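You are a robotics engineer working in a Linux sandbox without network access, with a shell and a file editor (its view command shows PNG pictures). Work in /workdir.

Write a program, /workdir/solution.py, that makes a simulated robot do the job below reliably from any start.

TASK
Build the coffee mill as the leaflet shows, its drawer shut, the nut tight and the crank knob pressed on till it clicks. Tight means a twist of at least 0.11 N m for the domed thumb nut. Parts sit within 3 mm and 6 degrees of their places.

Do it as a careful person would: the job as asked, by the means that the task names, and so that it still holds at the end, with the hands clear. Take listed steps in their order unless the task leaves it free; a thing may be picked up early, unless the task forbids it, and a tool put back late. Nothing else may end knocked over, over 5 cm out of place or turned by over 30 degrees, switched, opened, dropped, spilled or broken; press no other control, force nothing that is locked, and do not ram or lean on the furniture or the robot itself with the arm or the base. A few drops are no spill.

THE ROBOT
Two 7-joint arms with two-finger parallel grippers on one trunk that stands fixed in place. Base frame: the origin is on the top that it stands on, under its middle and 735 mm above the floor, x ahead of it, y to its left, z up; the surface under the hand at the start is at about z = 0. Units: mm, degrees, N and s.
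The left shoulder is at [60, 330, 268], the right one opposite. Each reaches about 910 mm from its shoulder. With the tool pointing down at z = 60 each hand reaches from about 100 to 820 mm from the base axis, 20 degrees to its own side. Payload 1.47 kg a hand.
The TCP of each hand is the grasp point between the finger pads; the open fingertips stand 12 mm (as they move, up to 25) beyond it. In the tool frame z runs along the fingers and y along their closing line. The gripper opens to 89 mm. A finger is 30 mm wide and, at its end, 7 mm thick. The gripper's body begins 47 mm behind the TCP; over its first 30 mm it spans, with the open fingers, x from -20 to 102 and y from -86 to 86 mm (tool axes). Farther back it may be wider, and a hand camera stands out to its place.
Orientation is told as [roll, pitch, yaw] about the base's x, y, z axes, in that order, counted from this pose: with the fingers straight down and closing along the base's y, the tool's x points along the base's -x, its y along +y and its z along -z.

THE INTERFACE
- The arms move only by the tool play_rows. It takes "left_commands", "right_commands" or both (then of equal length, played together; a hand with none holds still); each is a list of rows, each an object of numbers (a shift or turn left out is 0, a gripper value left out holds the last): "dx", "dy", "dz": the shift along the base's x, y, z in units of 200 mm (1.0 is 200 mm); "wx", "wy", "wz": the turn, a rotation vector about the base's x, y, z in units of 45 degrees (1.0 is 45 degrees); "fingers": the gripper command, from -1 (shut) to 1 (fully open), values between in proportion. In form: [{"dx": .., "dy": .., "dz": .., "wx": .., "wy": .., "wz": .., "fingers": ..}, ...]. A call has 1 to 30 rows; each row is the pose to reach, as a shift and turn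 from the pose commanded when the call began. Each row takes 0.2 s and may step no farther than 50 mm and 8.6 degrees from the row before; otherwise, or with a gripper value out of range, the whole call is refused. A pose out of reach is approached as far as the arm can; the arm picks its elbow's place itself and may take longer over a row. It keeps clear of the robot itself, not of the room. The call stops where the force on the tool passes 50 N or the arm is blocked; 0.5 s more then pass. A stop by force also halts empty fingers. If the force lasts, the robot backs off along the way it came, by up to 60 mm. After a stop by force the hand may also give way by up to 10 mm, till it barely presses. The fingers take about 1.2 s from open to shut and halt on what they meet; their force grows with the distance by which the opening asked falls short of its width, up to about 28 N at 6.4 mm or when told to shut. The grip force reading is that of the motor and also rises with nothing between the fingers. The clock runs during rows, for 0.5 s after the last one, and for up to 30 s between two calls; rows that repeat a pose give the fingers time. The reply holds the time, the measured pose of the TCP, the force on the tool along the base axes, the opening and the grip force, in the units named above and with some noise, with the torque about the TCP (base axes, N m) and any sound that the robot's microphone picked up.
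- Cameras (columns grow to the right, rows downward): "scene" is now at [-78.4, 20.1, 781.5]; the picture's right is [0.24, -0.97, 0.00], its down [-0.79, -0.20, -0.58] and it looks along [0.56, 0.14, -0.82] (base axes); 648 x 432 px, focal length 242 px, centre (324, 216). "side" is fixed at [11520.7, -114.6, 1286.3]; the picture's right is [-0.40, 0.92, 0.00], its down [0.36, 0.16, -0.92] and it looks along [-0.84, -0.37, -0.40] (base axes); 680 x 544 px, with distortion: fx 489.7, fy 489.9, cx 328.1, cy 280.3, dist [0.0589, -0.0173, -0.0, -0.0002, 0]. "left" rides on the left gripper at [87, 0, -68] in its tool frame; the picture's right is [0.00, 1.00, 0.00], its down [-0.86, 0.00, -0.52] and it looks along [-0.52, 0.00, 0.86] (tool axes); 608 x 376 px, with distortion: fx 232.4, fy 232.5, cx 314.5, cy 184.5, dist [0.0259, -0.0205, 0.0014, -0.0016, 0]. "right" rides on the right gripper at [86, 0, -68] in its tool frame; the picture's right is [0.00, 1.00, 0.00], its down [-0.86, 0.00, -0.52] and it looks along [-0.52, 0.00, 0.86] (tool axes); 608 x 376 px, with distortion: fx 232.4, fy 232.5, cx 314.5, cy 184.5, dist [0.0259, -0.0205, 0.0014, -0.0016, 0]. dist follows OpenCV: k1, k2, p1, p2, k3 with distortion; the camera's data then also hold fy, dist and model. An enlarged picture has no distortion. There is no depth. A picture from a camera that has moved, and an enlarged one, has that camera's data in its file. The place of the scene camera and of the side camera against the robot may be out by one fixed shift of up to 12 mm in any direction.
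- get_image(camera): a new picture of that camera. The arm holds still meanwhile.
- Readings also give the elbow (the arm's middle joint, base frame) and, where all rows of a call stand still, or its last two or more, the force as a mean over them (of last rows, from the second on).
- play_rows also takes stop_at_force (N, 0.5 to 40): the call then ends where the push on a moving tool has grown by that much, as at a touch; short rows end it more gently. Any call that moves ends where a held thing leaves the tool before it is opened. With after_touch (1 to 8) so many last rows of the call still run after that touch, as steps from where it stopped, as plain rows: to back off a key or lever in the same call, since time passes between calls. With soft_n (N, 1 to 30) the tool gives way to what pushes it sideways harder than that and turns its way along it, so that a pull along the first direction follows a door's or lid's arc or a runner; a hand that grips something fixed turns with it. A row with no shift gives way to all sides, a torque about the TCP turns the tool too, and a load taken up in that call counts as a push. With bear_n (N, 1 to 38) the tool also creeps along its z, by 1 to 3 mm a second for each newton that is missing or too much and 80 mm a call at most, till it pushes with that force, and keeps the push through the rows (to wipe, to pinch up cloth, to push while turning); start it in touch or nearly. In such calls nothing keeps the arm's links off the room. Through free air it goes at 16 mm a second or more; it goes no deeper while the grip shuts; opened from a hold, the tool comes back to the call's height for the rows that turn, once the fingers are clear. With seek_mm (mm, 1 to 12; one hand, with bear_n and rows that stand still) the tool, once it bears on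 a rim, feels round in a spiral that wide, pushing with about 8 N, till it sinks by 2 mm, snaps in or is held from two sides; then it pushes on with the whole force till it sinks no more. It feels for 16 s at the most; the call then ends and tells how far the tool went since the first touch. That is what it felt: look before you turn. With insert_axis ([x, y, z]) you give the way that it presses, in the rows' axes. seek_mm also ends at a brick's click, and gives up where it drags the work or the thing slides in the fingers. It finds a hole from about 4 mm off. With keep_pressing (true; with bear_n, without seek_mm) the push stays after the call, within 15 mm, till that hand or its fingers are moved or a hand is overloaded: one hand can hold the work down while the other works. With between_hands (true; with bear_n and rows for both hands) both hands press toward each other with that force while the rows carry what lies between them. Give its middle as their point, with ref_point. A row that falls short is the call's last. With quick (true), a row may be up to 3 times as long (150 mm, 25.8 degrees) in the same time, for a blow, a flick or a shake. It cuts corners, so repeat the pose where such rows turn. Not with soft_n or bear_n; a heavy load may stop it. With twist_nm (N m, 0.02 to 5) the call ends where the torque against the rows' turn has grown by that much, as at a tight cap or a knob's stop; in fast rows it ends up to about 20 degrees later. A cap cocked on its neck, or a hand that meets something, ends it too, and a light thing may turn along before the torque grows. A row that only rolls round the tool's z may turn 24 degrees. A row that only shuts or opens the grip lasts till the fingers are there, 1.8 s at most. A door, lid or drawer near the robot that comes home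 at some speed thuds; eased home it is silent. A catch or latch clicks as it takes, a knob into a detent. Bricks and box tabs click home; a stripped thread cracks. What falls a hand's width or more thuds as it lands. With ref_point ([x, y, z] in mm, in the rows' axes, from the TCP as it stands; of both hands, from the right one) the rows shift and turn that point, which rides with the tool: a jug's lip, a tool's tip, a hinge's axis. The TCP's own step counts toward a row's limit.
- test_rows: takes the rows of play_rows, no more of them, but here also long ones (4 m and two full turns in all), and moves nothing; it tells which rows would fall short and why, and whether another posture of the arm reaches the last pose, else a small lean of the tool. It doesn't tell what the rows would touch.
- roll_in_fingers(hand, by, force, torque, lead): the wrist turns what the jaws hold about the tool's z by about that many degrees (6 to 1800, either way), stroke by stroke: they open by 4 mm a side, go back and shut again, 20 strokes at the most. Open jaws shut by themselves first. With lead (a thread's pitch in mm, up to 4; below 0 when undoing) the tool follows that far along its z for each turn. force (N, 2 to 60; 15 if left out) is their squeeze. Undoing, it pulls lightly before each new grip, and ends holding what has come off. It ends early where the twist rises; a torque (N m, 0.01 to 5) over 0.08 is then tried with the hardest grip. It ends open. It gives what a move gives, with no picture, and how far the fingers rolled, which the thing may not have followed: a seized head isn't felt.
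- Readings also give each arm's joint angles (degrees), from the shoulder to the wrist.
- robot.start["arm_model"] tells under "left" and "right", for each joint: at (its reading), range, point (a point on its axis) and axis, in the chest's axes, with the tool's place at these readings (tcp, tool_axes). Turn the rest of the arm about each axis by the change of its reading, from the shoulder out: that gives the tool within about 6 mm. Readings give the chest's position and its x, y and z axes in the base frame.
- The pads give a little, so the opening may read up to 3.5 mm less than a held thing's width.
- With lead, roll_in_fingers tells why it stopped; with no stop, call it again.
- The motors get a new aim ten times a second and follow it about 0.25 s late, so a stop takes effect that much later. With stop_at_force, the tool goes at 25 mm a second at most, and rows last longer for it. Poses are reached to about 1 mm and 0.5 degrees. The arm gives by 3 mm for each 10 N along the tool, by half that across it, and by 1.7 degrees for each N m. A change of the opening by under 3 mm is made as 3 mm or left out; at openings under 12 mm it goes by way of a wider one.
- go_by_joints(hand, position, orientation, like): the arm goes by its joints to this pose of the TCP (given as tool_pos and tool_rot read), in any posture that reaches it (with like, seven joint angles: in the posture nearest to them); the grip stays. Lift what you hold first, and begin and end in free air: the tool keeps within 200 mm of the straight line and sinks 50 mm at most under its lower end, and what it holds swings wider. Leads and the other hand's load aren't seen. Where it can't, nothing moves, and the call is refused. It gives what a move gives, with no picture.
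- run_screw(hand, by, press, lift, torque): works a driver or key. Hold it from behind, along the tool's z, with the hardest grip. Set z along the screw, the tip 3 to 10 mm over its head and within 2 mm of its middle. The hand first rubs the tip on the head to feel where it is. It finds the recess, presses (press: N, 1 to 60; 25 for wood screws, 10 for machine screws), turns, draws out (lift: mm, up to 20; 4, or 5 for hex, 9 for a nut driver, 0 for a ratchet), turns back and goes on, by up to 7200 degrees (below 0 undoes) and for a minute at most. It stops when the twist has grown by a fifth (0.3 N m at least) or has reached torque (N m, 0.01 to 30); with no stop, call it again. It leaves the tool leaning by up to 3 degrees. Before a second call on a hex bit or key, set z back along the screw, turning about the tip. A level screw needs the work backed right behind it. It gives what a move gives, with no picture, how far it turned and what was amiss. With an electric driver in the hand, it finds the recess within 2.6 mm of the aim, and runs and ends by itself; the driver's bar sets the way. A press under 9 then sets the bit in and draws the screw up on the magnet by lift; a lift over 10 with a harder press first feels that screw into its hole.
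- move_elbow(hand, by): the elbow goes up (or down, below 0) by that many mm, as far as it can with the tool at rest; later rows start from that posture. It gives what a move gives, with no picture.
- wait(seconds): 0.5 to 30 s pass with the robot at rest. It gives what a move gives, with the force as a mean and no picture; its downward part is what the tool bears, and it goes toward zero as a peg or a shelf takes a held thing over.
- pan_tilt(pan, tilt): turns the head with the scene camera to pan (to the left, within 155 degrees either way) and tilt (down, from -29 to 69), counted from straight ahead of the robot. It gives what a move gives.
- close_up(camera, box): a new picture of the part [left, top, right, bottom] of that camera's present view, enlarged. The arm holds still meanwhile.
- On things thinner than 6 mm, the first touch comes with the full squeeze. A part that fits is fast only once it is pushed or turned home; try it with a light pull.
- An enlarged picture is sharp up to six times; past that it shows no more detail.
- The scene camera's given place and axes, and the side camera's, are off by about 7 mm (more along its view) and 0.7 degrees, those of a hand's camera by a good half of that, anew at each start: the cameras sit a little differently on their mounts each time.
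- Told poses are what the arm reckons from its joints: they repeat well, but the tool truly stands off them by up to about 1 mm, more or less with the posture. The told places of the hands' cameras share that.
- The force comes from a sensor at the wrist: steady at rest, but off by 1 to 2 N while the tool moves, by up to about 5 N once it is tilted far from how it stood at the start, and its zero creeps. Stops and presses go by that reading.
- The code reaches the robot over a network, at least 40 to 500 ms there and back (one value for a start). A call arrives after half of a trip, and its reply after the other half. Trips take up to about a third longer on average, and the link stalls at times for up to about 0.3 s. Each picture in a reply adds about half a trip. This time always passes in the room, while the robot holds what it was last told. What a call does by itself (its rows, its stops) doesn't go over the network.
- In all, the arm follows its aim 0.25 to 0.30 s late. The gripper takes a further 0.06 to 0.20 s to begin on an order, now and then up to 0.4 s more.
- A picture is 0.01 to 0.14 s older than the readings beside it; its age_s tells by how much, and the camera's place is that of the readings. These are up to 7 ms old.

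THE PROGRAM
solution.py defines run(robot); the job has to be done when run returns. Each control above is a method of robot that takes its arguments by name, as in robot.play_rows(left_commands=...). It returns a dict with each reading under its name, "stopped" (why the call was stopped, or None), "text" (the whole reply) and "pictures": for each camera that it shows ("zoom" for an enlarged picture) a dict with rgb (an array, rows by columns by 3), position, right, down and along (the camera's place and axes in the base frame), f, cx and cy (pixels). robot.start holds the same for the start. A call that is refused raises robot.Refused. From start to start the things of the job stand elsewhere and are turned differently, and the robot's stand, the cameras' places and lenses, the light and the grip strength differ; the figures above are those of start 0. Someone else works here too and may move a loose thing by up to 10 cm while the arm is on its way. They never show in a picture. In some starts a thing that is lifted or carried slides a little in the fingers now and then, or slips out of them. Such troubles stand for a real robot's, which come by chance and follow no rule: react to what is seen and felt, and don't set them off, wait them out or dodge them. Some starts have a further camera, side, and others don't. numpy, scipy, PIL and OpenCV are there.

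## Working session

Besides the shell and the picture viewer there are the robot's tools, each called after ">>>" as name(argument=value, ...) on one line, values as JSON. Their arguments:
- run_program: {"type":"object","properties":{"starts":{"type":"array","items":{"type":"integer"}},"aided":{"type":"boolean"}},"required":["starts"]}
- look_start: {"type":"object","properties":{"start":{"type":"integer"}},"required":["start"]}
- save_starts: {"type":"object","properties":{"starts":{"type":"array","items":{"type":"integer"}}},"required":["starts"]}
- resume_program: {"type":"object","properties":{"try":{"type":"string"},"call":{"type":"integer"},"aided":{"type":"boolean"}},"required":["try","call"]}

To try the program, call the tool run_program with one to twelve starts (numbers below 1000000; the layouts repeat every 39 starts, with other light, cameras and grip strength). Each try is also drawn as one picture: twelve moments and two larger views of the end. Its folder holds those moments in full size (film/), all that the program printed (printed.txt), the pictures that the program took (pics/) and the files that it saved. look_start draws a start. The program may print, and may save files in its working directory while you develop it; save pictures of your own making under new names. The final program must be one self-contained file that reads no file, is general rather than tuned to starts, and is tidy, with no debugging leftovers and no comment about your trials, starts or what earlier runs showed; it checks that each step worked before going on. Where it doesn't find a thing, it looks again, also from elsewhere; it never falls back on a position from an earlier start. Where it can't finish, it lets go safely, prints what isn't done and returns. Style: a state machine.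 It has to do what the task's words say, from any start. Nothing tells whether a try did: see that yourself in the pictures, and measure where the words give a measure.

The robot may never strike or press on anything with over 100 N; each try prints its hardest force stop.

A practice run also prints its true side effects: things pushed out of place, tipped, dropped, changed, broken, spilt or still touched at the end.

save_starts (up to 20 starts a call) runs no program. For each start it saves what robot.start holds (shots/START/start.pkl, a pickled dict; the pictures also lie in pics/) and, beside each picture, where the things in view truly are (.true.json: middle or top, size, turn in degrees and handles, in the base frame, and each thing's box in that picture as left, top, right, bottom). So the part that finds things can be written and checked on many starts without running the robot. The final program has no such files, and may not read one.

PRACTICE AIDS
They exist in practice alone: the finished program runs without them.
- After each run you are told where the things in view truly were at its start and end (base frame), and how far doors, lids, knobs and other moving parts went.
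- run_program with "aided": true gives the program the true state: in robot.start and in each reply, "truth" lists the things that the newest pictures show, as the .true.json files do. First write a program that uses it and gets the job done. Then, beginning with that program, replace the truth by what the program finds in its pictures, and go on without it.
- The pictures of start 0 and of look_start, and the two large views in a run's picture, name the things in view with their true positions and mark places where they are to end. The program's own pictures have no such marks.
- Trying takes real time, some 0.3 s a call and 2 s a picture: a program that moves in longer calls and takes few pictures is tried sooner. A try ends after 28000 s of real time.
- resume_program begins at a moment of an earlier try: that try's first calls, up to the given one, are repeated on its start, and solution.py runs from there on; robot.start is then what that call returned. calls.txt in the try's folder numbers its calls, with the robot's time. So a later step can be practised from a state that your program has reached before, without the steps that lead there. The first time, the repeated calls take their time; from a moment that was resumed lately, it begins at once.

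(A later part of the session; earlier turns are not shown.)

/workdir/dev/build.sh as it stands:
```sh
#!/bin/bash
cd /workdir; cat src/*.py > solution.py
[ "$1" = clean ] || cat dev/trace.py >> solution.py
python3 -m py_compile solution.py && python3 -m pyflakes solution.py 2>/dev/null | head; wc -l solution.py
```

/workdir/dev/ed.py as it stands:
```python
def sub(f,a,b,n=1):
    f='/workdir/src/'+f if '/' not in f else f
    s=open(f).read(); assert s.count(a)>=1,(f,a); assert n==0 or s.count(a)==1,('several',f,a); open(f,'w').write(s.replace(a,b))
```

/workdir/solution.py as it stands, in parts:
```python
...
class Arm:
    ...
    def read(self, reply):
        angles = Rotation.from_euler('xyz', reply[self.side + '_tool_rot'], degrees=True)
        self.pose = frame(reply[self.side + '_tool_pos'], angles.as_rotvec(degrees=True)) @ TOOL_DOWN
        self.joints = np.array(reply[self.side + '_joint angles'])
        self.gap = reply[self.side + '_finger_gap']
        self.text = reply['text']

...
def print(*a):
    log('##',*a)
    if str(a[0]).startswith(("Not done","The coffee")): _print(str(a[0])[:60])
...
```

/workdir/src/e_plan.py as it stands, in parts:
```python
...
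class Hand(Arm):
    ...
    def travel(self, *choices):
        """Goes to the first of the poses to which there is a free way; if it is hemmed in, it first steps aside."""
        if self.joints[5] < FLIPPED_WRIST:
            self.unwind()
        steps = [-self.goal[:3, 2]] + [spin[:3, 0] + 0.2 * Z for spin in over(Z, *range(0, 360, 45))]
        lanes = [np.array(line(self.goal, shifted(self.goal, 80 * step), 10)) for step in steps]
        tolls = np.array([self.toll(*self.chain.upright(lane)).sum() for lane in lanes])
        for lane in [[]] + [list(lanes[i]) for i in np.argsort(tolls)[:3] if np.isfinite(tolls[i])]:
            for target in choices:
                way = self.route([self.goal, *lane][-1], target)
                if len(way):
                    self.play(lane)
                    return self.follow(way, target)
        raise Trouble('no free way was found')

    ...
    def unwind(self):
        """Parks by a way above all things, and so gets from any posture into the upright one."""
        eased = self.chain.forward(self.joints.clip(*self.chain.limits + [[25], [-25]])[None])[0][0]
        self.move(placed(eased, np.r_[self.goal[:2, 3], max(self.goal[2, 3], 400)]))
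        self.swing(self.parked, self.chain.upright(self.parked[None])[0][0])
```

>>> run_program(starts=[654], aided=true)

```text
start 654: the program ran to its end; ended at 324 s after 145 calls; force stops 0; side effects: none; picture: runs/062_start654/film.png
truly, at the start (base frame, mm): grounds drawer middle [261.0, -223.0, 34.0], turned 173.0 degrees; mill spindle middle [385.0, -108.0, 73.0], turned 0.0 degrees; cone burr middle [252.0, -118.0, 22.0], turned -120.0 degrees; ring burr middle [257.0, -330.0, 24.0], turned -172.0 degrees; bean hopper middle [703.0, -148.0, 31.0], turned -44.0 degrees; copper hopper lid middle [879.0, -115.0, 21.0], turned -47.0 degrees; setting ring middle [676.0, -278.0, 13.0], turned -179.0 degrees; mill crank middle [624.0, -381.0, 22.0], turned -1.0 degrees; domed thumb nut middle [616.0, -265.0, 19.0], turned 60.0 degrees; wooden crank knob middle [593.0, -315.0, 21.0], turned -9.0 degrees; coffee mill leaflet middle [545.0, 63.0, 142.0], turned 0.0 degrees; inlaid mill case middle [545.0, -152.0, 58.0], turned 0.0 degrees
truly, at the end (base frame, mm): grounds drawer middle [545.0, -226.0, 43.0], turned 0.0 degrees; mill spindle middle [385.0, -108.0, 73.0], turned 0.0 degrees; cone burr middle [252.0, -118.0, 22.0], turned -120.0 degrees; ring burr middle [257.0, -330.0, 24.0], turned -172.0 degrees; bean hopper middle [703.0, -148.0, 31.0], turned -44.0 degrees; copper hopper lid middle [879.0, -115.0, 21.0], turned -47.0 degrees; setting ring middle [676.0, -278.0, 13.0], turned -179.0 degrees; mill crank middle [624.0, -381.0, 22.0], turned -1.0 degrees; domed thumb nut middle [616.0, -265.0, 19.0], turned 60.0 degrees; wooden crank knob middle [441.0, -289.0, 21.0], turned 30.0 degrees
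The coffee mill is built.
```

```bash
cd /workdir && grep -n "^LOCATE\| plan \|##\|END\|REFUSED\|out of reach\|go_b" runs/062_start654/log.txt | cut -c1-170 | tail -24
```

```text
28:    38 r go_b t117 [621.4 -376.5 167.0] [0 -10 -30] F [0.2 0.1 0.0] g 42.0 J [-5 15 1 111 -6 45 -149] like [-3 15 0 111 -6 45 -149] 
36:LOCATE ring burr call 52 t117 real 246 cpu 107
37:    53 r go_b t142 [177.2 -329.8 325.8] [0 20 -180] F [0.4 0.1 -0.1] g 42.0 J [42 -61 -4 143 164 -82 -141] like [1 -95 0 155 -0 100 0] 
45:    65 r go_b t162 [359.6 -440.3 418.3] [-0 0 160] F [0.4 0.2 0.0] g 42.0 J [-19 -28 -1 112 -0 96 0] like [-20 -28 0 112 0 96 -0] 
46:    66 r go_b t166 [292.6 -294.2 135.7] [-0 10 45] F [0.3 -0.1 -0.1] g 42.0 J [12 -34 1 162 -5 61 151] like [13 -34 0 162 -6 61 152] 
52:  plan right knob aside tilt -7>-7 lift 0.0 w 27.0 47.0 [] at [592 -319 39] to [449 -292 39]
55:    78 r go_b t203 [590.7 -327.6 103.5] [-0 8 -102] F [0.4 -0.4 -0.1] g 47.3 J [-4 20 2 114 10 46 -87] like [-2 19 0 114 10 46 -88] 
63:    86 r go_b t217 [449.2 -291.9 84.6] [-0 7 -60] F [0.6 -0.2 -0.4] g 26.9 J [1 2 2 141 10 41 -125] like [3 2 0 141 10 41 -125] 
67:LOCATE knob call 89 t225 real 383 cpu 139
68:    90 r go_b t230 [366.6 -285.5 326.6] [0 20 -180] F [0.3 -0.3 -0.3] g 47.3 J [10 -51 0 147 -4 64 12] like [11 -51 0 147 -4 64 12] 
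76:    103 r go_b t250 [450.9 -282.8 138.9] [0 -10 30] F [0.5 -0.4 -0.1] g 47.3 J [3 -12 3 149 8 35 149] like [6 -13 0 149 7 35 150] 
80:  plan right drawer final tilt -20>-20 lift 55 w 59 79 [] at [262 -210 52] to [544 -237 64]
83:    111 r go_b t261 [264.5 -188.1 113.0] [-0 20 84] F [0.1 -0.1 -0.3] g 79.2 J [42 -21 3 157 -13 60 149] like [45 -21 0 157 -14 61 150] 
91:    119 r go_b t277 [382.0 -168.9 184.0] [12 -1 141] F [0.1 -0.2 -0.9] g 58.8 J [29 -9 -0 133 -4 68 70] like [29 -9 0 133 -4 68 70] 
92:    120 r go_b t280 [502.8 -169.5 212.1] [-5 -7 -166] F [0.2 -0.3 -1.0] g 58.8 J [17 6 0 111 6 69 1] like [17 6 0 111 6 70 1] 
93:    121 r go_b t282 [662.8 -235.2 183.0] [-0 20 -90] F [0.4 -0.2 -0.7] g 58.8 J [1 29 1 88 22 65 -97] like [2 29 0 87 22 65 -98] 
96:    126 r go_b t290 [544.6 -296.2 165.1] [0 20 -90] F [0.6 -0.2 -0.7] g 58.8 J [-4 8 0 119 24 57 -108] like [-4 8 0 119 24 57 -108] 
97:    127 r go_b t291 [544.6 -296.3 65.0] [0 20 -90] F [0.4 -0.6 -1.0] g 58.8 J [-4 19 2 123 29 43 -115] like [-3 19 0 123 30 43 -116] 
111:    139 r go_b t313 [545.7 -257.5 195.2] [-10 17 -120] F [0.3 -0.1 -0.1] g 79.2 J [-0 6 0 117 23 59 -73] like [0 6 0 117 24 59 -73] 
112:    140 r go_b t317 [544.7 -254.1 194.4] [0 -20 90] F [0.3 -0.2 -0.1] g 79.2 J [6 6 -5 118 24 59 78] like [1 6 0 118 24 59 78] 
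115:## Done: put in the drawer
118:    145 r go_b t324 [360.3 -440.8 418.0] [-0 0 160] F [0.3 -0.1 0.0] g 79.2 J [-19 -28 -1 112 -0 96 -0] like [-20 -28 0 112 0 96 -0] 
119:## The coffee mill is built.
120:END t324 real 532 cpu 158
```

```bash
cd /workdir && cat > /tmp/e.py <<'E'
exec(open('/workdir/dev/ed.py').read())
sub('e_plan.py', """FLIPPED_WRIST:
            self.unwind()
""", """FLIPPED_WRIST:
            with suppress(Refused):
                self.unwind()
""")
E
python3 /tmp/e.py; rm -f dev/until.txt && dev/build.sh clean && awk 'length>120' solution.py; cp solution.py /tmp/final_v5.py; rm -rf /tmp/src_v5; cp -r src /tmp/src_v5; diff /tmp/final_v4.py solution.py; python3 -c "import solution"
```

```text
2156 solution.py
623a624
> FLIPPED_WRIST = -45.0
740,741c741,743
<         if self.joints[5] < 0 or abs(self.joints[2]) > 90:
<             self.unwind()
---
>         if self.joints[5] < FLIPPED_WRIST:
>             with suppress(Refused):
>                 self.unwind()
789c791,792
<         self.move(placed(self.goal, np.r_[self.goal[:2, 3], max(self.goal[2, 3], 400)]))
---
>         eased = self.chain.forward(self.joints.clip(*self.chain.limits + [[25], [-25]])[None])[0][0]
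>         self.move(placed(eased, np.r_[self.goal[:2, 3], max(self.goal[2, 3], 400)]))
```

>>> run_program(starts=[978,1004,1005,1011,1012,977,980,983,985,986,989,992])

```text
start 978: the program ran to its end; ended at 5551 s after 2745 calls; force stops 0; side effects: none; picture: runs/063_start978/film.png
truly, at the start (base frame, mm): grounds drawer middle [402.0, -257.0, 34.0], turned -85.0 degrees; mill spindle middle [385.0, -108.0, 73.0], turned 0.0 degrees; cone burr middle [265.0, -116.0, 22.0], turned 136.0 degrees; ring burr middle [385.0, -356.0, 24.0], turned -93.0 degrees; bean hopper middle [714.0, -131.0, 31.0], turned 163.0 degrees; copper hopper lid middle [882.0, -69.0, 21.0], turned 126.0 degrees; setting ring middle [532.0, -378.0, 13.0], turned 11.0 degrees; mill crank middle [533.0, -360.0, 30.0], turned -140.0 degrees; domed thumb nut middle [796.0, -190.0, 19.0], turned 98.0 degrees; wooden crank knob middle [599.0, -269.0, 21.0], turned -113.0 degrees; coffee mill leaflet middle [545.0, 63.0, 142.0], turned 0.0 degrees; inlaid mill case middle [545.0, -152.0, 58.0], turned 0.0 degrees; coffee mill board middle [545.0, -108.0, 14.0], turned 0.0 degrees
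truly, at the end (base frame, mm): grounds drawer middle [544.0, -171.0, 44.0], turned 0.0 degrees; mill spindle middle [545.0, -153.0, 134.0], turned 172.0 degrees; cone burr middle [545.0, -153.0, 103.0], turned 116.0 degrees; ring burr middle [545.0, -153.0, 102.0], turned -45.0 degrees; bean hopper middle [545.0, -153.0, 129.0], turned 171.0 degrees; copper hopper lid middle [544.0, -153.0, 157.0], turned 149.0 degrees; setting ring middle [544.0, -152.0, 173.0], turned -13.0 degrees; mill crank middle [584.0, -153.0, 191.0], turned 0.0 degrees; domed thumb nut middle [545.0, -153.0, 196.0], turned -133.0 degrees; wooden crank knob middle [623.0, -153.0, 204.0], turned -17.0 degrees
PICK: the crank is not as it was seen
PICK: the crank is not as it was seen
Done: put in the drawer
Done: shut the drawer
Done: set in the spindle
Done: put on the cone burr
Done: put on the ring burr
Done: put on the hopper
Done: put on the lid
PICK: the setting ring is not as it was seen
PICK: the setting ring is not as it was seen
PICK: the setting ring is not as it was seen
Done: put on the setting ring
PICK: the crank is not as it was seen
Done: put on the crank
Done: put on the nut
Done: tighten the nut
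Done: put on the knob
Done: click the knob home
Done: see that the drawer is still shut
Done: turn the crank as the leaflet shows
The coffee mill is built.

start 1004: the program ran to its end; ended at 1061 s after 442 calls; force stops 0; side effects: none; picture: runs/063_start1004/film.png
truly, at the start (base frame, mm): grounds drawer middle [686.0, 240.0, 34.0], turned -158.0 degrees; mill spindle middle [715.0, 108.0, 73.0], turned -180.0 degrees; cone burr middle [800.0, 31.0, 22.0], turned 117.0 degrees; ring burr middle [908.0, 257.0, 24.0], turned -26.0 degrees; bean hopper middle [365.0, 106.0, 31.0], turned 3.0 degrees; copper hopper lid middle [219.0, 60.0, 21.0], turned -174.0 degrees; setting ring middle [184.0, 224.0, 13.0], turned 105.0 degrees; mill crank middle [217.0, 175.0, 22.0], turned 28.0 degrees; domed thumb nut middle [480.0, 251.0, 19.0], turned -48.0 degrees; wooden crank knob middle [284.0, 363.0, 21.0], turned -144.0 degrees; coffee mill leaflet middle [555.0, -63.0, 142.0], turned 180.0 degrees; inlaid mill case middle [555.0, 152.0, 58.0], turned 180.0 degrees; coffee mill board middle [555.0, 108.0, 14.0], turned 180.0 degrees
truly, at the end (base frame, mm): grounds drawer middle [556.0, 171.0, 44.0], turned -180.0 degrees; mill spindle middle [555.0, 153.0, 134.0], turned 173.0 degrees; cone burr middle [555.0, 153.0, 103.0], turned 71.0 degrees; ring burr middle [555.0, 152.0, 102.0], turned 35.0 degrees; bean hopper middle [554.0, 153.0, 129.0], turned 51.0 degrees; copper hopper lid middle [555.0, 153.0, 157.0], turned -127.0 degrees; setting ring middle [555.0, 153.0, 173.0], turned -152.0 degrees; mill crank middle [516.0, 153.0, 191.0], turned -180.0 degrees; domed thumb nut middle [555.0, 153.0, 196.0], turned 41.0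 degrees; wooden crank knob middle [476.0, 153.0, 203.0], turned -134.0 degrees
Done: put in the drawer
Done: shut the drawer
Done: set in the spindle
Done: put on the cone burr
Done: put on the ring burr
Done: put on the hopper
Done: put on the lid
Done: put on the setting ring
Done: put on the crank
Done: put on the nut
Done: tighten the nut
Done: put on the knob
Done: click the knob home
Done: see that the drawer is still shut
Done: turn the crank as the leaflet shows
The coffee mill is built.

start 1005: the program ran to its end; ended at 1236 s after 534 calls; force stops 0; side effects: none; picture: runs/063_start1005/film.png
truly, at the start (base frame, mm): grounds drawer middle [261.0, -223.0, 34.0], turned 173.0 degrees; mill spindle middle [385.0, -108.0, 73.0], turned 0.0 degrees; cone burr middle [252.0, -118.0, 22.0], turned -120.0 degrees; ring burr middle [257.0, -330.0, 24.0], turned -172.0 degrees; bean hopper middle [703.0, -148.0, 31.0], turned -44.0 degrees; copper hopper lid middle [879.0, -115.0, 21.0], turned -47.0 degrees; setting ring middle [676.0, -278.0, 13.0], turned -179.0 degrees; mill crank middle [624.0, -381.0, 22.0], turned -1.0 degrees; domed thumb nut middle [616.0, -265.0, 19.0], turned 60.0 degrees; wooden crank knob middle [593.0, -315.0, 21.0], turned -9.0 degrees; coffee mill leaflet middle [545.0, 63.0, 142.0], turned 0.0 degrees; inlaid mill case middle [545.0, -152.0, 58.0], turned 0.0 degrees; coffee mill board middle [545.0, -108.0, 14.0], turned 0.0 degrees
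truly, at the end (base frame, mm): grounds drawer middle [544.0, -171.0, 44.0], turned 0.0 degrees; mill spindle middle [545.0, -154.0, 134.0], turned 171.0 degrees; cone burr middle [544.0, -154.0, 103.0], turned -165.0 degrees; ring burr middle [544.0, -153.0, 102.0], turned 67.0 degrees; bean hopper middle [544.0, -153.0, 129.0], turned -30.0 degrees; copper hopper lid middle [545.0, -154.0, 157.0], turned -11.0 degrees; setting ring middle [545.0, -154.0, 173.0], turned -161.0 degrees; mill crank middle [584.0, -154.0, 191.0], turned 0.0 degrees; domed thumb nut middle [546.0, -154.0, 196.0], turned 107.0 degrees; wooden crank knob middle [624.0, -154.0, 203.0], turned -67.0 degrees
Done: put in the drawer
Done: shut the drawer
Done: set in the spindle
ALIGN: the cone slipped out of the fingers
Done: put on the cone burr
Done: put on the ring burr
Done: put on the hopper
Done: put on the lid
Done: put on the setting ring
Done: put on the crank
Done: put on the nut
Done: tighten the nut
Done: put on the knob
Done: click the knob home
Done: see that the drawer is still shut
Done: turn the crank as the leaflet shows
The coffee mill is built.

start 1011: the program ran to its end; ended at 1292 s after 529 calls; force stops 0; side effects: none; picture: runs/063_start1011/film.png
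truly, at the start (base frame, mm): grounds drawer middle [354.0, -263.0, 34.0], turned 52.0 degrees; mill spindle middle [385.0, -108.0, 73.0], turned 0.0 degrees; cone burr middle [444.0, -123.0, 22.0], turned 165.0 degrees; ring burr middle [226.0, -189.0, 24.0], turned 178.0 degrees; bean hopper middle [715.0, -108.0, 31.0], turned 0.0 degrees; copper hopper lid middle [889.0, -75.0, 21.0], turned -78.0 degrees; setting ring middle [727.0, -202.0, 13.0], turned 175.0 degrees; mill crank middle [838.0, -251.0, 29.0], turned 45.0 degrees; domed thumb nut middle [530.0, -364.0, 19.0], turned -147.0 degrees; wooden crank knob middle [546.0, -290.0, 21.0], turned 25.0 degrees; coffee mill leaflet middle [545.0, 63.0, 142.0], turned 0.0 degrees; inlaid mill case middle [545.0, -152.0, 58.0], turned 0.0 degrees; coffee mill board middle [545.0, -108.0, 14.0], turned 0.0 degrees
truly, at the end (base frame, mm): grounds drawer middle [546.0, -171.0, 44.0], turned 0.0 degrees; mill spindle middle [545.0, -153.0, 134.0], turned 172.0 degrees; cone burr middle [545.0, -154.0, 103.0], turned 136.0 degrees; bean hopper middle [545.0, -153.0, 129.0], turned -8.0 degrees; copper hopper lid middle [544.0, -152.0, 157.0], turned -7.0 degrees; setting ring middle [544.0, -153.0, 173.0], turned -163.0 degrees; mill crank middle [583.0, -153.0, 191.0], turned 0.0 degrees; domed thumb nut middle [545.0, -153.0, 196.0], turned 70.0 degrees; wooden crank knob middle [623.0, -152.0, 204.0], turned -121.0 degrees
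Done: put in the drawer
Done: shut the drawer
Done: set in the spindle
Done: put on the cone burr
Done: put on the ring burr
Done: put on the hopper
Done: put on the lid
Done: put on the setting ring
Done: put on the crank
Done: put on the nut
Done: tighten the nut
Done: put on the knob
Done: click the knob home
Done: see that the drawer is still shut
Done: turn the crank as the leaflet shows
The coffee mill is built.

start 1012: the program ran to its end; ended at 1285 s after 513 calls; force stops 0; side effects: none; picture: runs/063_start1012/film.png
truly, at the start (base frame, mm): grounds drawer middle [362.0, -315.0, 34.0], turned -94.0 degrees; mill spindle middle [385.0, -108.0, 73.0], turned 0.0 degrees; cone burr middle [234.0, -90.0, 22.0], turned -150.0 degrees; ring burr middle [504.0, -349.0, 24.0], turned 105.0 degrees; bean hopper middle [733.0, -110.0, 31.0], turned -95.0 degrees; copper hopper lid middle [893.0, -92.0, 21.0], turned 161.0 degrees; setting ring middle [685.0, -218.0, 13.0], turned 0.0 degrees; mill crank middle [696.0, -238.0, 29.0], turned -44.0 degrees; domed thumb nut middle [855.0, -340.0, 19.0], turned -66.0 degrees; wooden crank knob middle [626.0, -316.0, 21.0], turned 141.0 degrees; coffee mill leaflet middle [545.0, 63.0, 142.0], turned 0.0 degrees; inlaid mill case middle [545.0, -152.0, 58.0], turned 0.0 degrees; coffee mill board middle [545.0, -108.0, 14.0], turned 0.0 degrees
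truly, at the end (base frame, mm): grounds drawer middle [545.0, -170.0, 44.0], turned 0.0 degrees; mill spindle middle [545.0, -153.0, 134.0], turned 173.0 degrees; cone burr middle [545.0, -153.0, 103.0], turned 163.0 degrees; ring burr middle [545.0, -152.0, 102.0], turned 57.0 degrees; bean hopper middle [545.0, -152.0, 129.0], turned -103.0 degrees; copper hopper lid middle [545.0, -152.0, 157.0], turned -142.0 degrees; setting ring middle [545.0, -152.0, 173.0], turned 74.0 degrees; mill crank middle [584.0, -152.0, 191.0], turned 1.0 degrees; domed thumb nut middle [545.0, -153.0, 196.0], turned 128.0 degrees; wooden crank knob middle [623.0, -152.0, 204.0], turned -106.0 degrees
Done: put in the drawer
Done: shut the drawer
Done: set in the spindle
Done: put on the cone burr
Done: put on the ring burr
Done: put on the hopper
Done: put on the lid
Done: put on the setting ring
PICK: the crank lies otherwise than it seemed
Done: put on the crank
Done: put on the nut
Done: tighten the nut
Done: put on the knob
Done: click the knob home
Done: see that the drawer is still shut
Done: turn the crank as the leaflet shows
The coffee mill is built.

start 977: the program ran to its end; ended at 1042 s after 457 calls; force stops 0; side effects: none; picture: runs/063_start977/film.png
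truly, at the start (base frame, mm): grounds drawer middle [403.0, -336.0, 34.0], turned -92.0 degrees; mill spindle middle [385.0, -158.0, 73.0], turned 0.0 degrees; cone burr middle [215.0, -195.0, 22.0], turned -124.0 degrees; ring burr middle [285.0, -241.0, 24.0], turned 52.0 degrees; bean hopper middle [693.0, -175.0, 31.0], turned 72.0 degrees; copper hopper lid middle [866.0, -179.0, 21.0], turned -22.0 degrees; setting ring middle [592.0, -400.0, 13.0], turned -11.0 degrees; mill crank middle [898.0, -351.0, 22.0], turned 154.0 degrees; domed thumb nut middle [672.0, -327.0, 19.0], turned -170.0 degrees; wooden crank knob middle [630.0, -297.0, 21.0], turned -76.0 degrees; coffee mill leaflet middle [545.0, 13.0, 142.0], turned 0.0 degrees; inlaid mill case middle [545.0, -202.0, 58.0], turned 0.0 degrees; coffee mill board middle [545.0, -158.0, 14.0], turned 0.0 degrees
truly, at the end (base frame, mm): grounds drawer middle [545.0, -221.0, 44.0], turned 0.0 degrees; mill spindle middle [544.0, -204.0, 133.0], turned 174.0 degrees; cone burr middle [545.0, -204.0, 103.0], turned -29.0 degrees; ring burr middle [545.0, -203.0, 102.0], turned 95.0 degrees; bean hopper middle [544.0, -203.0, 129.0], turned 63.0 degrees; copper hopper lid middle [544.0, -203.0, 157.0], turned -52.0 degrees; setting ring middle [544.0, -203.0, 173.0], turned 59.0 degrees; mill crank middle [583.0, -203.0, 191.0], turned 1.0 degrees; domed thumb nut middle [545.0, -204.0, 196.0], turned 17.0 degrees; wooden crank knob middle [623.0, -202.0, 204.0], turned -108.0 degrees
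Done: put in the drawer
Done: shut the drawer
Done: set in the spindle
Done: put on the cone burr
Done: put on the ring burr
Done: put on the hopper
Done: put on the lid
Done: put on the setting ring
Done: put on the crank
Done: put on the nut
Done: tighten the nut
Done: put on the knob
Done: click the knob home
Done: see that the drawer is still shut
Done: turn the crank as the leaflet shows
The coffee mill is built.

start 980: the program ran to its end; ended at 1170 s after 497 calls; force stops 0; side effects: none; picture: runs/063_start980/film.png
truly, at the start (base frame, mm): grounds drawer middle [545.0, -294.0, 34.0], turned -155.0 degrees; mill spindle middle [385.0, -108.0, 73.0], turned 0.0 degrees; cone burr middle [251.0, -124.0, 22.0], turned 64.0 degrees; ring burr middle [379.0, -277.0, 24.0], turned -106.0 degrees; bean hopper middle [715.0, -108.0, 31.0], turned 0.0 degrees; copper hopper lid middle [876.0, -49.0, 21.0], turned -118.0 degrees; setting ring middle [643.0, -334.0, 13.0], turned 9.0 degrees; mill crank middle [828.0, -212.0, 22.0], turned -149.0 degrees; domed thumb nut middle [639.0, -212.0, 19.0], turned 100.0 degrees; wooden crank knob middle [919.0, -279.0, 21.0], turned -146.0 degrees; coffee mill leaflet middle [545.0, 63.0, 142.0], turned 0.0 degrees; inlaid mill case middle [545.0, -152.0, 58.0], turned 0.0 degrees
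truly, at the end (base frame, mm): grounds drawer middle [545.0, -171.0, 44.0], turned 0.0 degrees; mill spindle middle [545.0, -153.0, 133.0], turned 173.0 degrees; cone burr middle [545.0, -153.0, 103.0], turned -72.0 degrees; ring burr middle [545.0, -154.0, 102.0], turned -75.0 degrees; bean hopper middle [544.0, -153.0, 129.0], turned 16.0 degrees; copper hopper lid middle [544.0, -153.0, 157.0], turned -84.0 degrees; setting ring middle [544.0, -153.0, 173.0], turned 42.0 degrees; mill crank middle [583.0, -153.0, 191.0], turned 0.0 degrees; domed thumb nut middle [545.0, -153.0, 196.0], turned 66.0 degrees; wooden crank knob middle [623.0, -153.0, 204.0], turned -85.0 degrees
Done: put in the drawer
Done: shut the drawer
Done: set in the spindle
Done: put on the cone burr
Done: put on the ring burr
Done: put on the hopper
Done: put on the lid
Done: put on the setting ring
Done: put on the crank
Done: put on the nut
Done: tighten the nut
Done: put on the knob
Done: click the knob home
Done: see that the drawer is still shut
Done: turn the crank as the leaflet shows
The coffee mill is built.

start 983: the program ran to its end; ended at 1272 s after 587 calls; force stops 0; side effects: none; picture: runs/063_start983/film.png
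truly, at the start (base frame, mm): grounds drawer middle [688.0, 206.0, 34.0], turned -164.0 degrees; mill spindle middle [715.0, 108.0, 73.0], turned -180.0 degrees; cone burr middle [785.0, 97.0, 22.0], turned -112.0 degrees; ring burr middle [919.0, 262.0, 24.0], turned 18.0 degrees; bean hopper middle [385.0, 108.0, 31.0], turned -180.0 degrees; copper hopper lid middle [246.0, 89.0, 21.0], turned 14.0 degrees; setting ring middle [388.0, 256.0, 13.0], turned -144.0 degrees; mill crank middle [473.0, 314.0, 22.0], turned 10.0 degrees; domed thumb nut middle [279.0, 179.0, 19.0], turned 173.0 degrees; wooden crank knob middle [194.0, 208.0, 21.0], turned 169.0 degrees; coffee mill leaflet middle [555.0, -62.0, 142.0], turned -180.0 degrees; inlaid mill case middle [555.0, 152.0, 58.0], turned -180.0 degrees; coffee mill board middle [555.0, 108.0, 14.0], turned -180.0 degrees
truly, at the end (base frame, mm): grounds drawer middle [554.0, 171.0, 44.0], turned -180.0 degrees; mill spindle middle [555.0, 153.0, 134.0], turned 172.0 degrees; cone burr middle [556.0, 153.0, 103.0], turned 161.0 degrees; ring burr middle [556.0, 153.0, 102.0], turned 76.0 degrees; bean hopper middle [555.0, 152.0, 129.0], turned 156.0 degrees; copper hopper lid middle [555.0, 152.0, 157.0], turned 51.0 degrees; setting ring middle [555.0, 153.0, 173.0], turned -42.0 degrees; mill crank middle [516.0, 153.0, 191.0], turned 180.0 degrees; domed thumb nut middle [555.0, 153.0, 196.0], turned 171.0 degrees; wooden crank knob middle [477.0, 153.0, 203.0], turned -127.0 degrees
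PICK: the fingers closed to 64.8 mm on the drawer
PICK: the fingers closed to 66.3 mm on the drawer
Done: put in the drawer
Done: shut the drawer
Done: set in the spindle
Done: put on the cone burr
Done: put on the ring burr
Done: put on the hopper
Done: put on the lid
Done: put on the setting ring
Done: put on the crank
Done: put on the nut
Done: tighten the nut
Done: put on the knob
Done: click the knob home
Done: see that the drawer is still shut
Done: turn the crank as the leaflet shows
The coffee mill is built.

start 985: the program ran to its end; ended at 1184 s after 469 calls; force stops 0; side effects: none; picture: runs/063_start985/film.png
truly, at the start (base frame, mm): grounds drawer middle [446.0, -324.0, 34.0], turned 63.0 degrees; mill spindle middle [385.0, -108.0, 73.0], turned 0.0 degrees; cone burr middle [222.0, -57.0, 22.0], turned -118.0 degrees; ring burr middle [318.0, -215.0, 24.0], turned 135.0 degrees; bean hopper middle [707.0, -127.0, 31.0], turned 159.0 degrees; copper hopper lid middle [855.0, -103.0, 21.0], turned -167.0 degrees; setting ring middle [602.0, -267.0, 13.0], turned 144.0 degrees; mill crank middle [731.0, -250.0, 26.0], turned 167.0 degrees; domed thumb nut middle [620.0, -353.0, 19.0], turned 88.0 degrees; wooden crank knob middle [868.0, -305.0, 21.0], turned -79.0 degrees; coffee mill leaflet middle [545.0, 63.0, 142.0], turned 0.0 degrees; inlaid mill case middle [545.0, -152.0, 58.0], turned 0.0 degrees; coffee mill board middle [545.0, -108.0, 14.0], turned 0.0 degrees
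truly, at the end (base frame, mm): grounds drawer middle [546.0, -171.0, 44.0], turned 0.0 degrees; mill spindle middle [545.0, -152.0, 134.0], turned 173.0 degrees; cone burr middle [545.0, -153.0, 103.0], turned -2.0 degrees; ring burr middle [545.0, -153.0, 102.0], turned 164.0 degrees; bean hopper middle [545.0, -153.0, 129.0], turned 166.0 degrees; copper hopper lid middle [544.0, -152.0, 157.0], turned 139.0 degrees; setting ring middle [544.0, -152.0, 173.0], turned 105.0 degrees; mill crank middle [583.0, -152.0, 191.0], turned 0.0 degrees; domed thumb nut middle [545.0, -152.0, 196.0], turned -17.0 degrees; wooden crank knob middle [623.0, -152.0, 204.0], turned -46.0 degrees
Done: put in the drawer
Done: shut the drawer
Done: set in the spindle
Done: put on the cone burr
Done: put on the ring burr
Done: put on the hopper
Done: put on the lid
Done: put on the setting ring
Done: put on the crank
Done: put on the nut
Done: tighten the nut
Done: put on the knob
Done: click the knob home
Done: see that the drawer is still shut
Done: turn the crank as the leaflet shows
The coffee mill is built.

start 986: the program ran to its end; ended at 1133 s after 453 calls; force stops 0; side effects: none; picture: runs/063_start986/film.png
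truly, at the start (base frame, mm): grounds drawer middle [414.0, -321.0, 34.0], turned -29.0 degrees; mill spindle middle [385.0, -108.0, 73.0], turned 0.0 degrees; cone burr middle [220.0, -108.0, 22.0], turned 173.0 degrees; ring burr middle [249.0, -246.0, 24.0], turned 10.0 degrees; bean hopper middle [715.0, -108.0, 31.0], turned 0.0 degrees; copper hopper lid middle [875.0, -109.0, 21.0], turned -124.0 degrees; setting ring middle [823.0, -317.0, 13.0], turned -78.0 degrees; mill crank middle [552.0, -298.0, 22.0], turned -77.0 degrees; domed thumb nut middle [617.0, -361.0, 19.0], turned 66.0 degrees; wooden crank knob middle [614.0, -259.0, 21.0], turned 33.0 degrees; coffee mill leaflet middle [545.0, 63.0, 142.0], turned 0.0 degrees; inlaid mill case middle [545.0, -152.0, 58.0], turned 0.0 degrees; coffee mill board middle [545.0, -108.0, 14.0], turned 0.0 degrees
truly, at the end (base frame, mm): grounds drawer middle [546.0, -171.0, 44.0], turned 0.0 degrees; mill spindle middle [545.0, -153.0, 134.0], turned 172.0 degrees; cone burr middle [545.0, -154.0, 103.0], turned 155.0 degrees; ring burr middle [545.0, -153.0, 102.0], turned -137.0 degrees; bean hopper middle [544.0, -153.0, 129.0], turned -9.0 degrees; copper hopper lid middle [545.0, -153.0, 157.0], turned -82.0 degrees; setting ring middle [545.0, -153.0, 173.0], turned -22.0 degrees; mill crank middle [584.0, -153.0, 191.0], turned 0.0 degrees; domed thumb nut middle [546.0, -153.0, 196.0], turned -7.0 degrees; wooden crank knob middle [624.0, -153.0, 203.0], turned -81.0 degrees
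Done: put in the drawer
Done: shut the drawer
Done: set in the spindle
Done: put on the cone burr
Done: put on the ring burr
Done: put on the hopper
Done: put on the lid
Done: put on the setting ring
Done: put on the crank
Done: put on the nut
Done: tighten the nut
Done: put on the knob
Done: click the knob home
Done: see that the drawer is still shut
Done: turn the crank as the leaflet shows
The coffee mill is built.

start 989: the program ran to its end; ended at 959 s after 392 calls; force stops 0; side effects: none; picture: runs/063_start989/film.png
truly, at the start (base frame, mm): grounds drawer middle [567.0, 312.0, 34.0], turned -108.0 degrees; mill spindle middle [715.0, 108.0, 73.0], turned -180.0 degrees; cone burr middle [855.0, 111.0, 22.0], turned 81.0 degrees; ring burr middle [727.0, 361.0, 24.0], turned 86.0 degrees; bean hopper middle [370.0, 131.0, 31.0], turned -4.0 degrees; copper hopper lid middle [208.0, 79.0, 21.0], turned 59.0 degrees; setting ring middle [417.0, 363.0, 13.0], turned 80.0 degrees; mill crank middle [301.0, 243.0, 22.0], turned 129.0 degrees; domed thumb nut middle [187.0, 279.0, 19.0], turned -104.0 degrees; wooden crank knob middle [320.0, 354.0, 21.0], turned 138.0 degrees; coffee mill leaflet middle [555.0, -62.0, 142.0], turned -180.0 degrees; inlaid mill case middle [555.0, 152.0, 58.0], turned -180.0 degrees; coffee mill board middle [555.0, 108.0, 14.0], turned -180.0 degrees
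truly, at the end (base frame, mm): grounds drawer middle [554.0, 171.0, 44.0], turned -180.0 degrees; cone burr middle [556.0, 153.0, 103.0], turned 14.0 degrees; ring burr middle [556.0, 153.0, 102.0], turned -15.0 degrees; bean hopper middle [555.0, 153.0, 129.0], turned -28.0 degrees; copper hopper lid middle [555.0, 153.0, 157.0], turned 97.0 degrees; setting ring middle [555.0, 153.0, 173.0], turned 155.0 degrees; mill crank middle [516.0, 153.0, 191.0], turned -179.0 degrees; domed thumb nut middle [555.0, 153.0, 196.0], turned -1.0 degrees; wooden crank knob middle [477.0, 152.0, 204.0], turned 75.0 degrees
Done: put in the drawer
Done: shut the drawer
Done: set in the spindle
Done: put on the cone burr
Done: put on the ring burr
Done: put on the hopper
Done: put on the lid
Done: put on the setting ring
Done: put on the crank
Done: put on the nut
Done: tighten the nut
Done: put on the knob
Done: click the knob home
Done: see that the drawer is still shut
Done: turn the crank as the leaflet shows
The coffee mill is built.

start 992: the program ran to its end; ended at 1251 s after 491 calls; force stops 0; side effects: none; picture: runs/063_start992/film.png
truly, at the start (base frame, mm): grounds drawer middle [265.0, -301.0, 34.0], turned -4.0 degrees; mill spindle middle [385.0, -108.0, 73.0], turned 0.0 degrees; cone burr middle [218.0, -116.0, 22.0], turned -154.0 degrees; ring burr middle [219.0, -178.0, 24.0], turned 160.0 degrees; bean hopper middle [680.0, -135.0, 31.0], turned -96.0 degrees; copper hopper lid middle [809.0, -138.0, 21.0], turned -140.0 degrees; setting ring middle [647.0, -277.0, 13.0], turned -143.0 degrees; mill crank middle [792.0, -286.0, 22.0], turned -121.0 degrees; domed thumb nut middle [500.0, -264.0, 19.0], turned 61.0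 degrees; wooden crank knob middle [590.0, -336.0, 21.0], turned 74.0 degrees; coffee mill leaflet middle [545.0, 63.0, 142.0], turned 0.0 degrees; inlaid mill case middle [545.0, -152.0, 58.0], turned 0.0 degrees; coffee mill board middle [545.0, -108.0, 14.0], turned 0.0 degrees
truly, at the end (base frame, mm): grounds drawer middle [546.0, -171.0, 44.0], turned 0.0 degrees; mill spindle middle [545.0, -154.0, 133.0], turned 173.0 degrees; cone burr middle [545.0, -154.0, 103.0], turned -176.0 degrees; ring burr middle [545.0, -153.0, 102.0], turned -9.0 degrees; bean hopper middle [546.0, -153.0, 129.0], turned -59.0 degrees; copper hopper lid middle [544.0, -153.0, 157.0], turned -172.0 degrees; setting ring middle [544.0, -154.0, 173.0], turned -121.0 degrees; mill crank middle [583.0, -153.0, 191.0], turned 1.0 degrees; domed thumb nut middle [545.0, -154.0, 196.0], turned 164.0 degrees; wooden crank knob middle [623.0, -152.0, 204.0], turned -88.0 degrees
Done: put in the drawer
Done: shut the drawer
Done: set in the spindle
Done: put on the cone burr
Done: put on the ring burr
Done: put on the hopper
Done: put on the lid
Done: put on the setting ring
Done: put on the crank
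Done: put on the nut
Done: tighten the nut
Done: put on the knob
Done: click the knob home
Done: see that the drawer is still shut
Done: turn the crank as the leaflet shows
The coffee mill is built.
```

```bash
cd /workdir && cmp solution.py /tmp/final_v5.py && echo same && wc -l solution.py && python -c "import ast;ast.parse(open('solution.py').read());print('ok')" && grep -nE "open\(|truth|pickle|imwrite|\.save\(|np\.load" solution.py | head; ls runs | tail -15
```

```text
same
2156 solution.py
ok
060_start790
061_start654
062_start654
063_start1004
063_start1005
063_start1011
063_start1012
063_start977
063_start978
063_start980
063_start983
063_start985
063_start986
063_start989
063_start992
```

View /workdir/runs/063_start992/film.png

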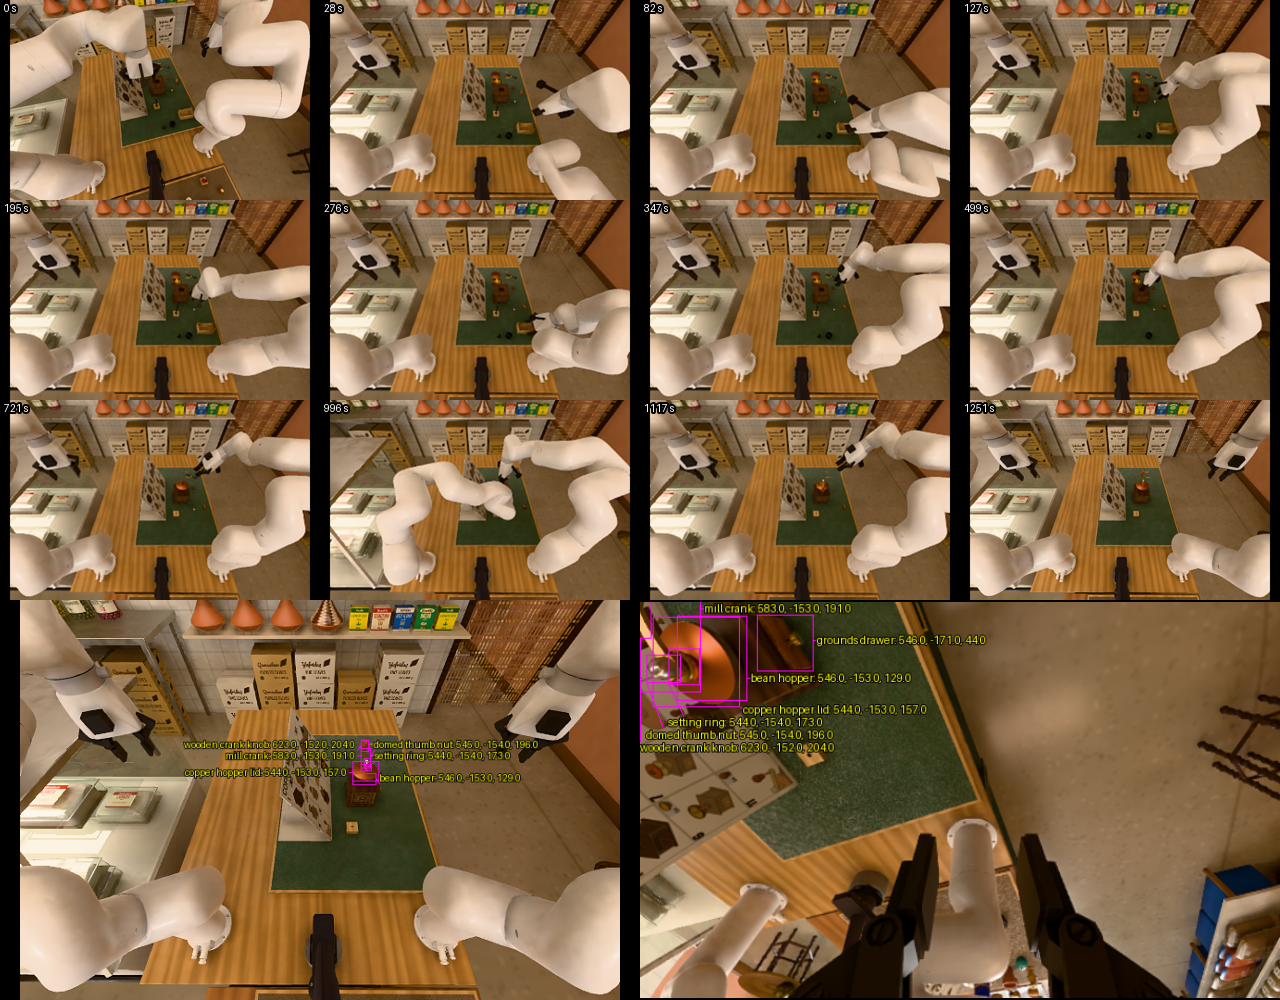

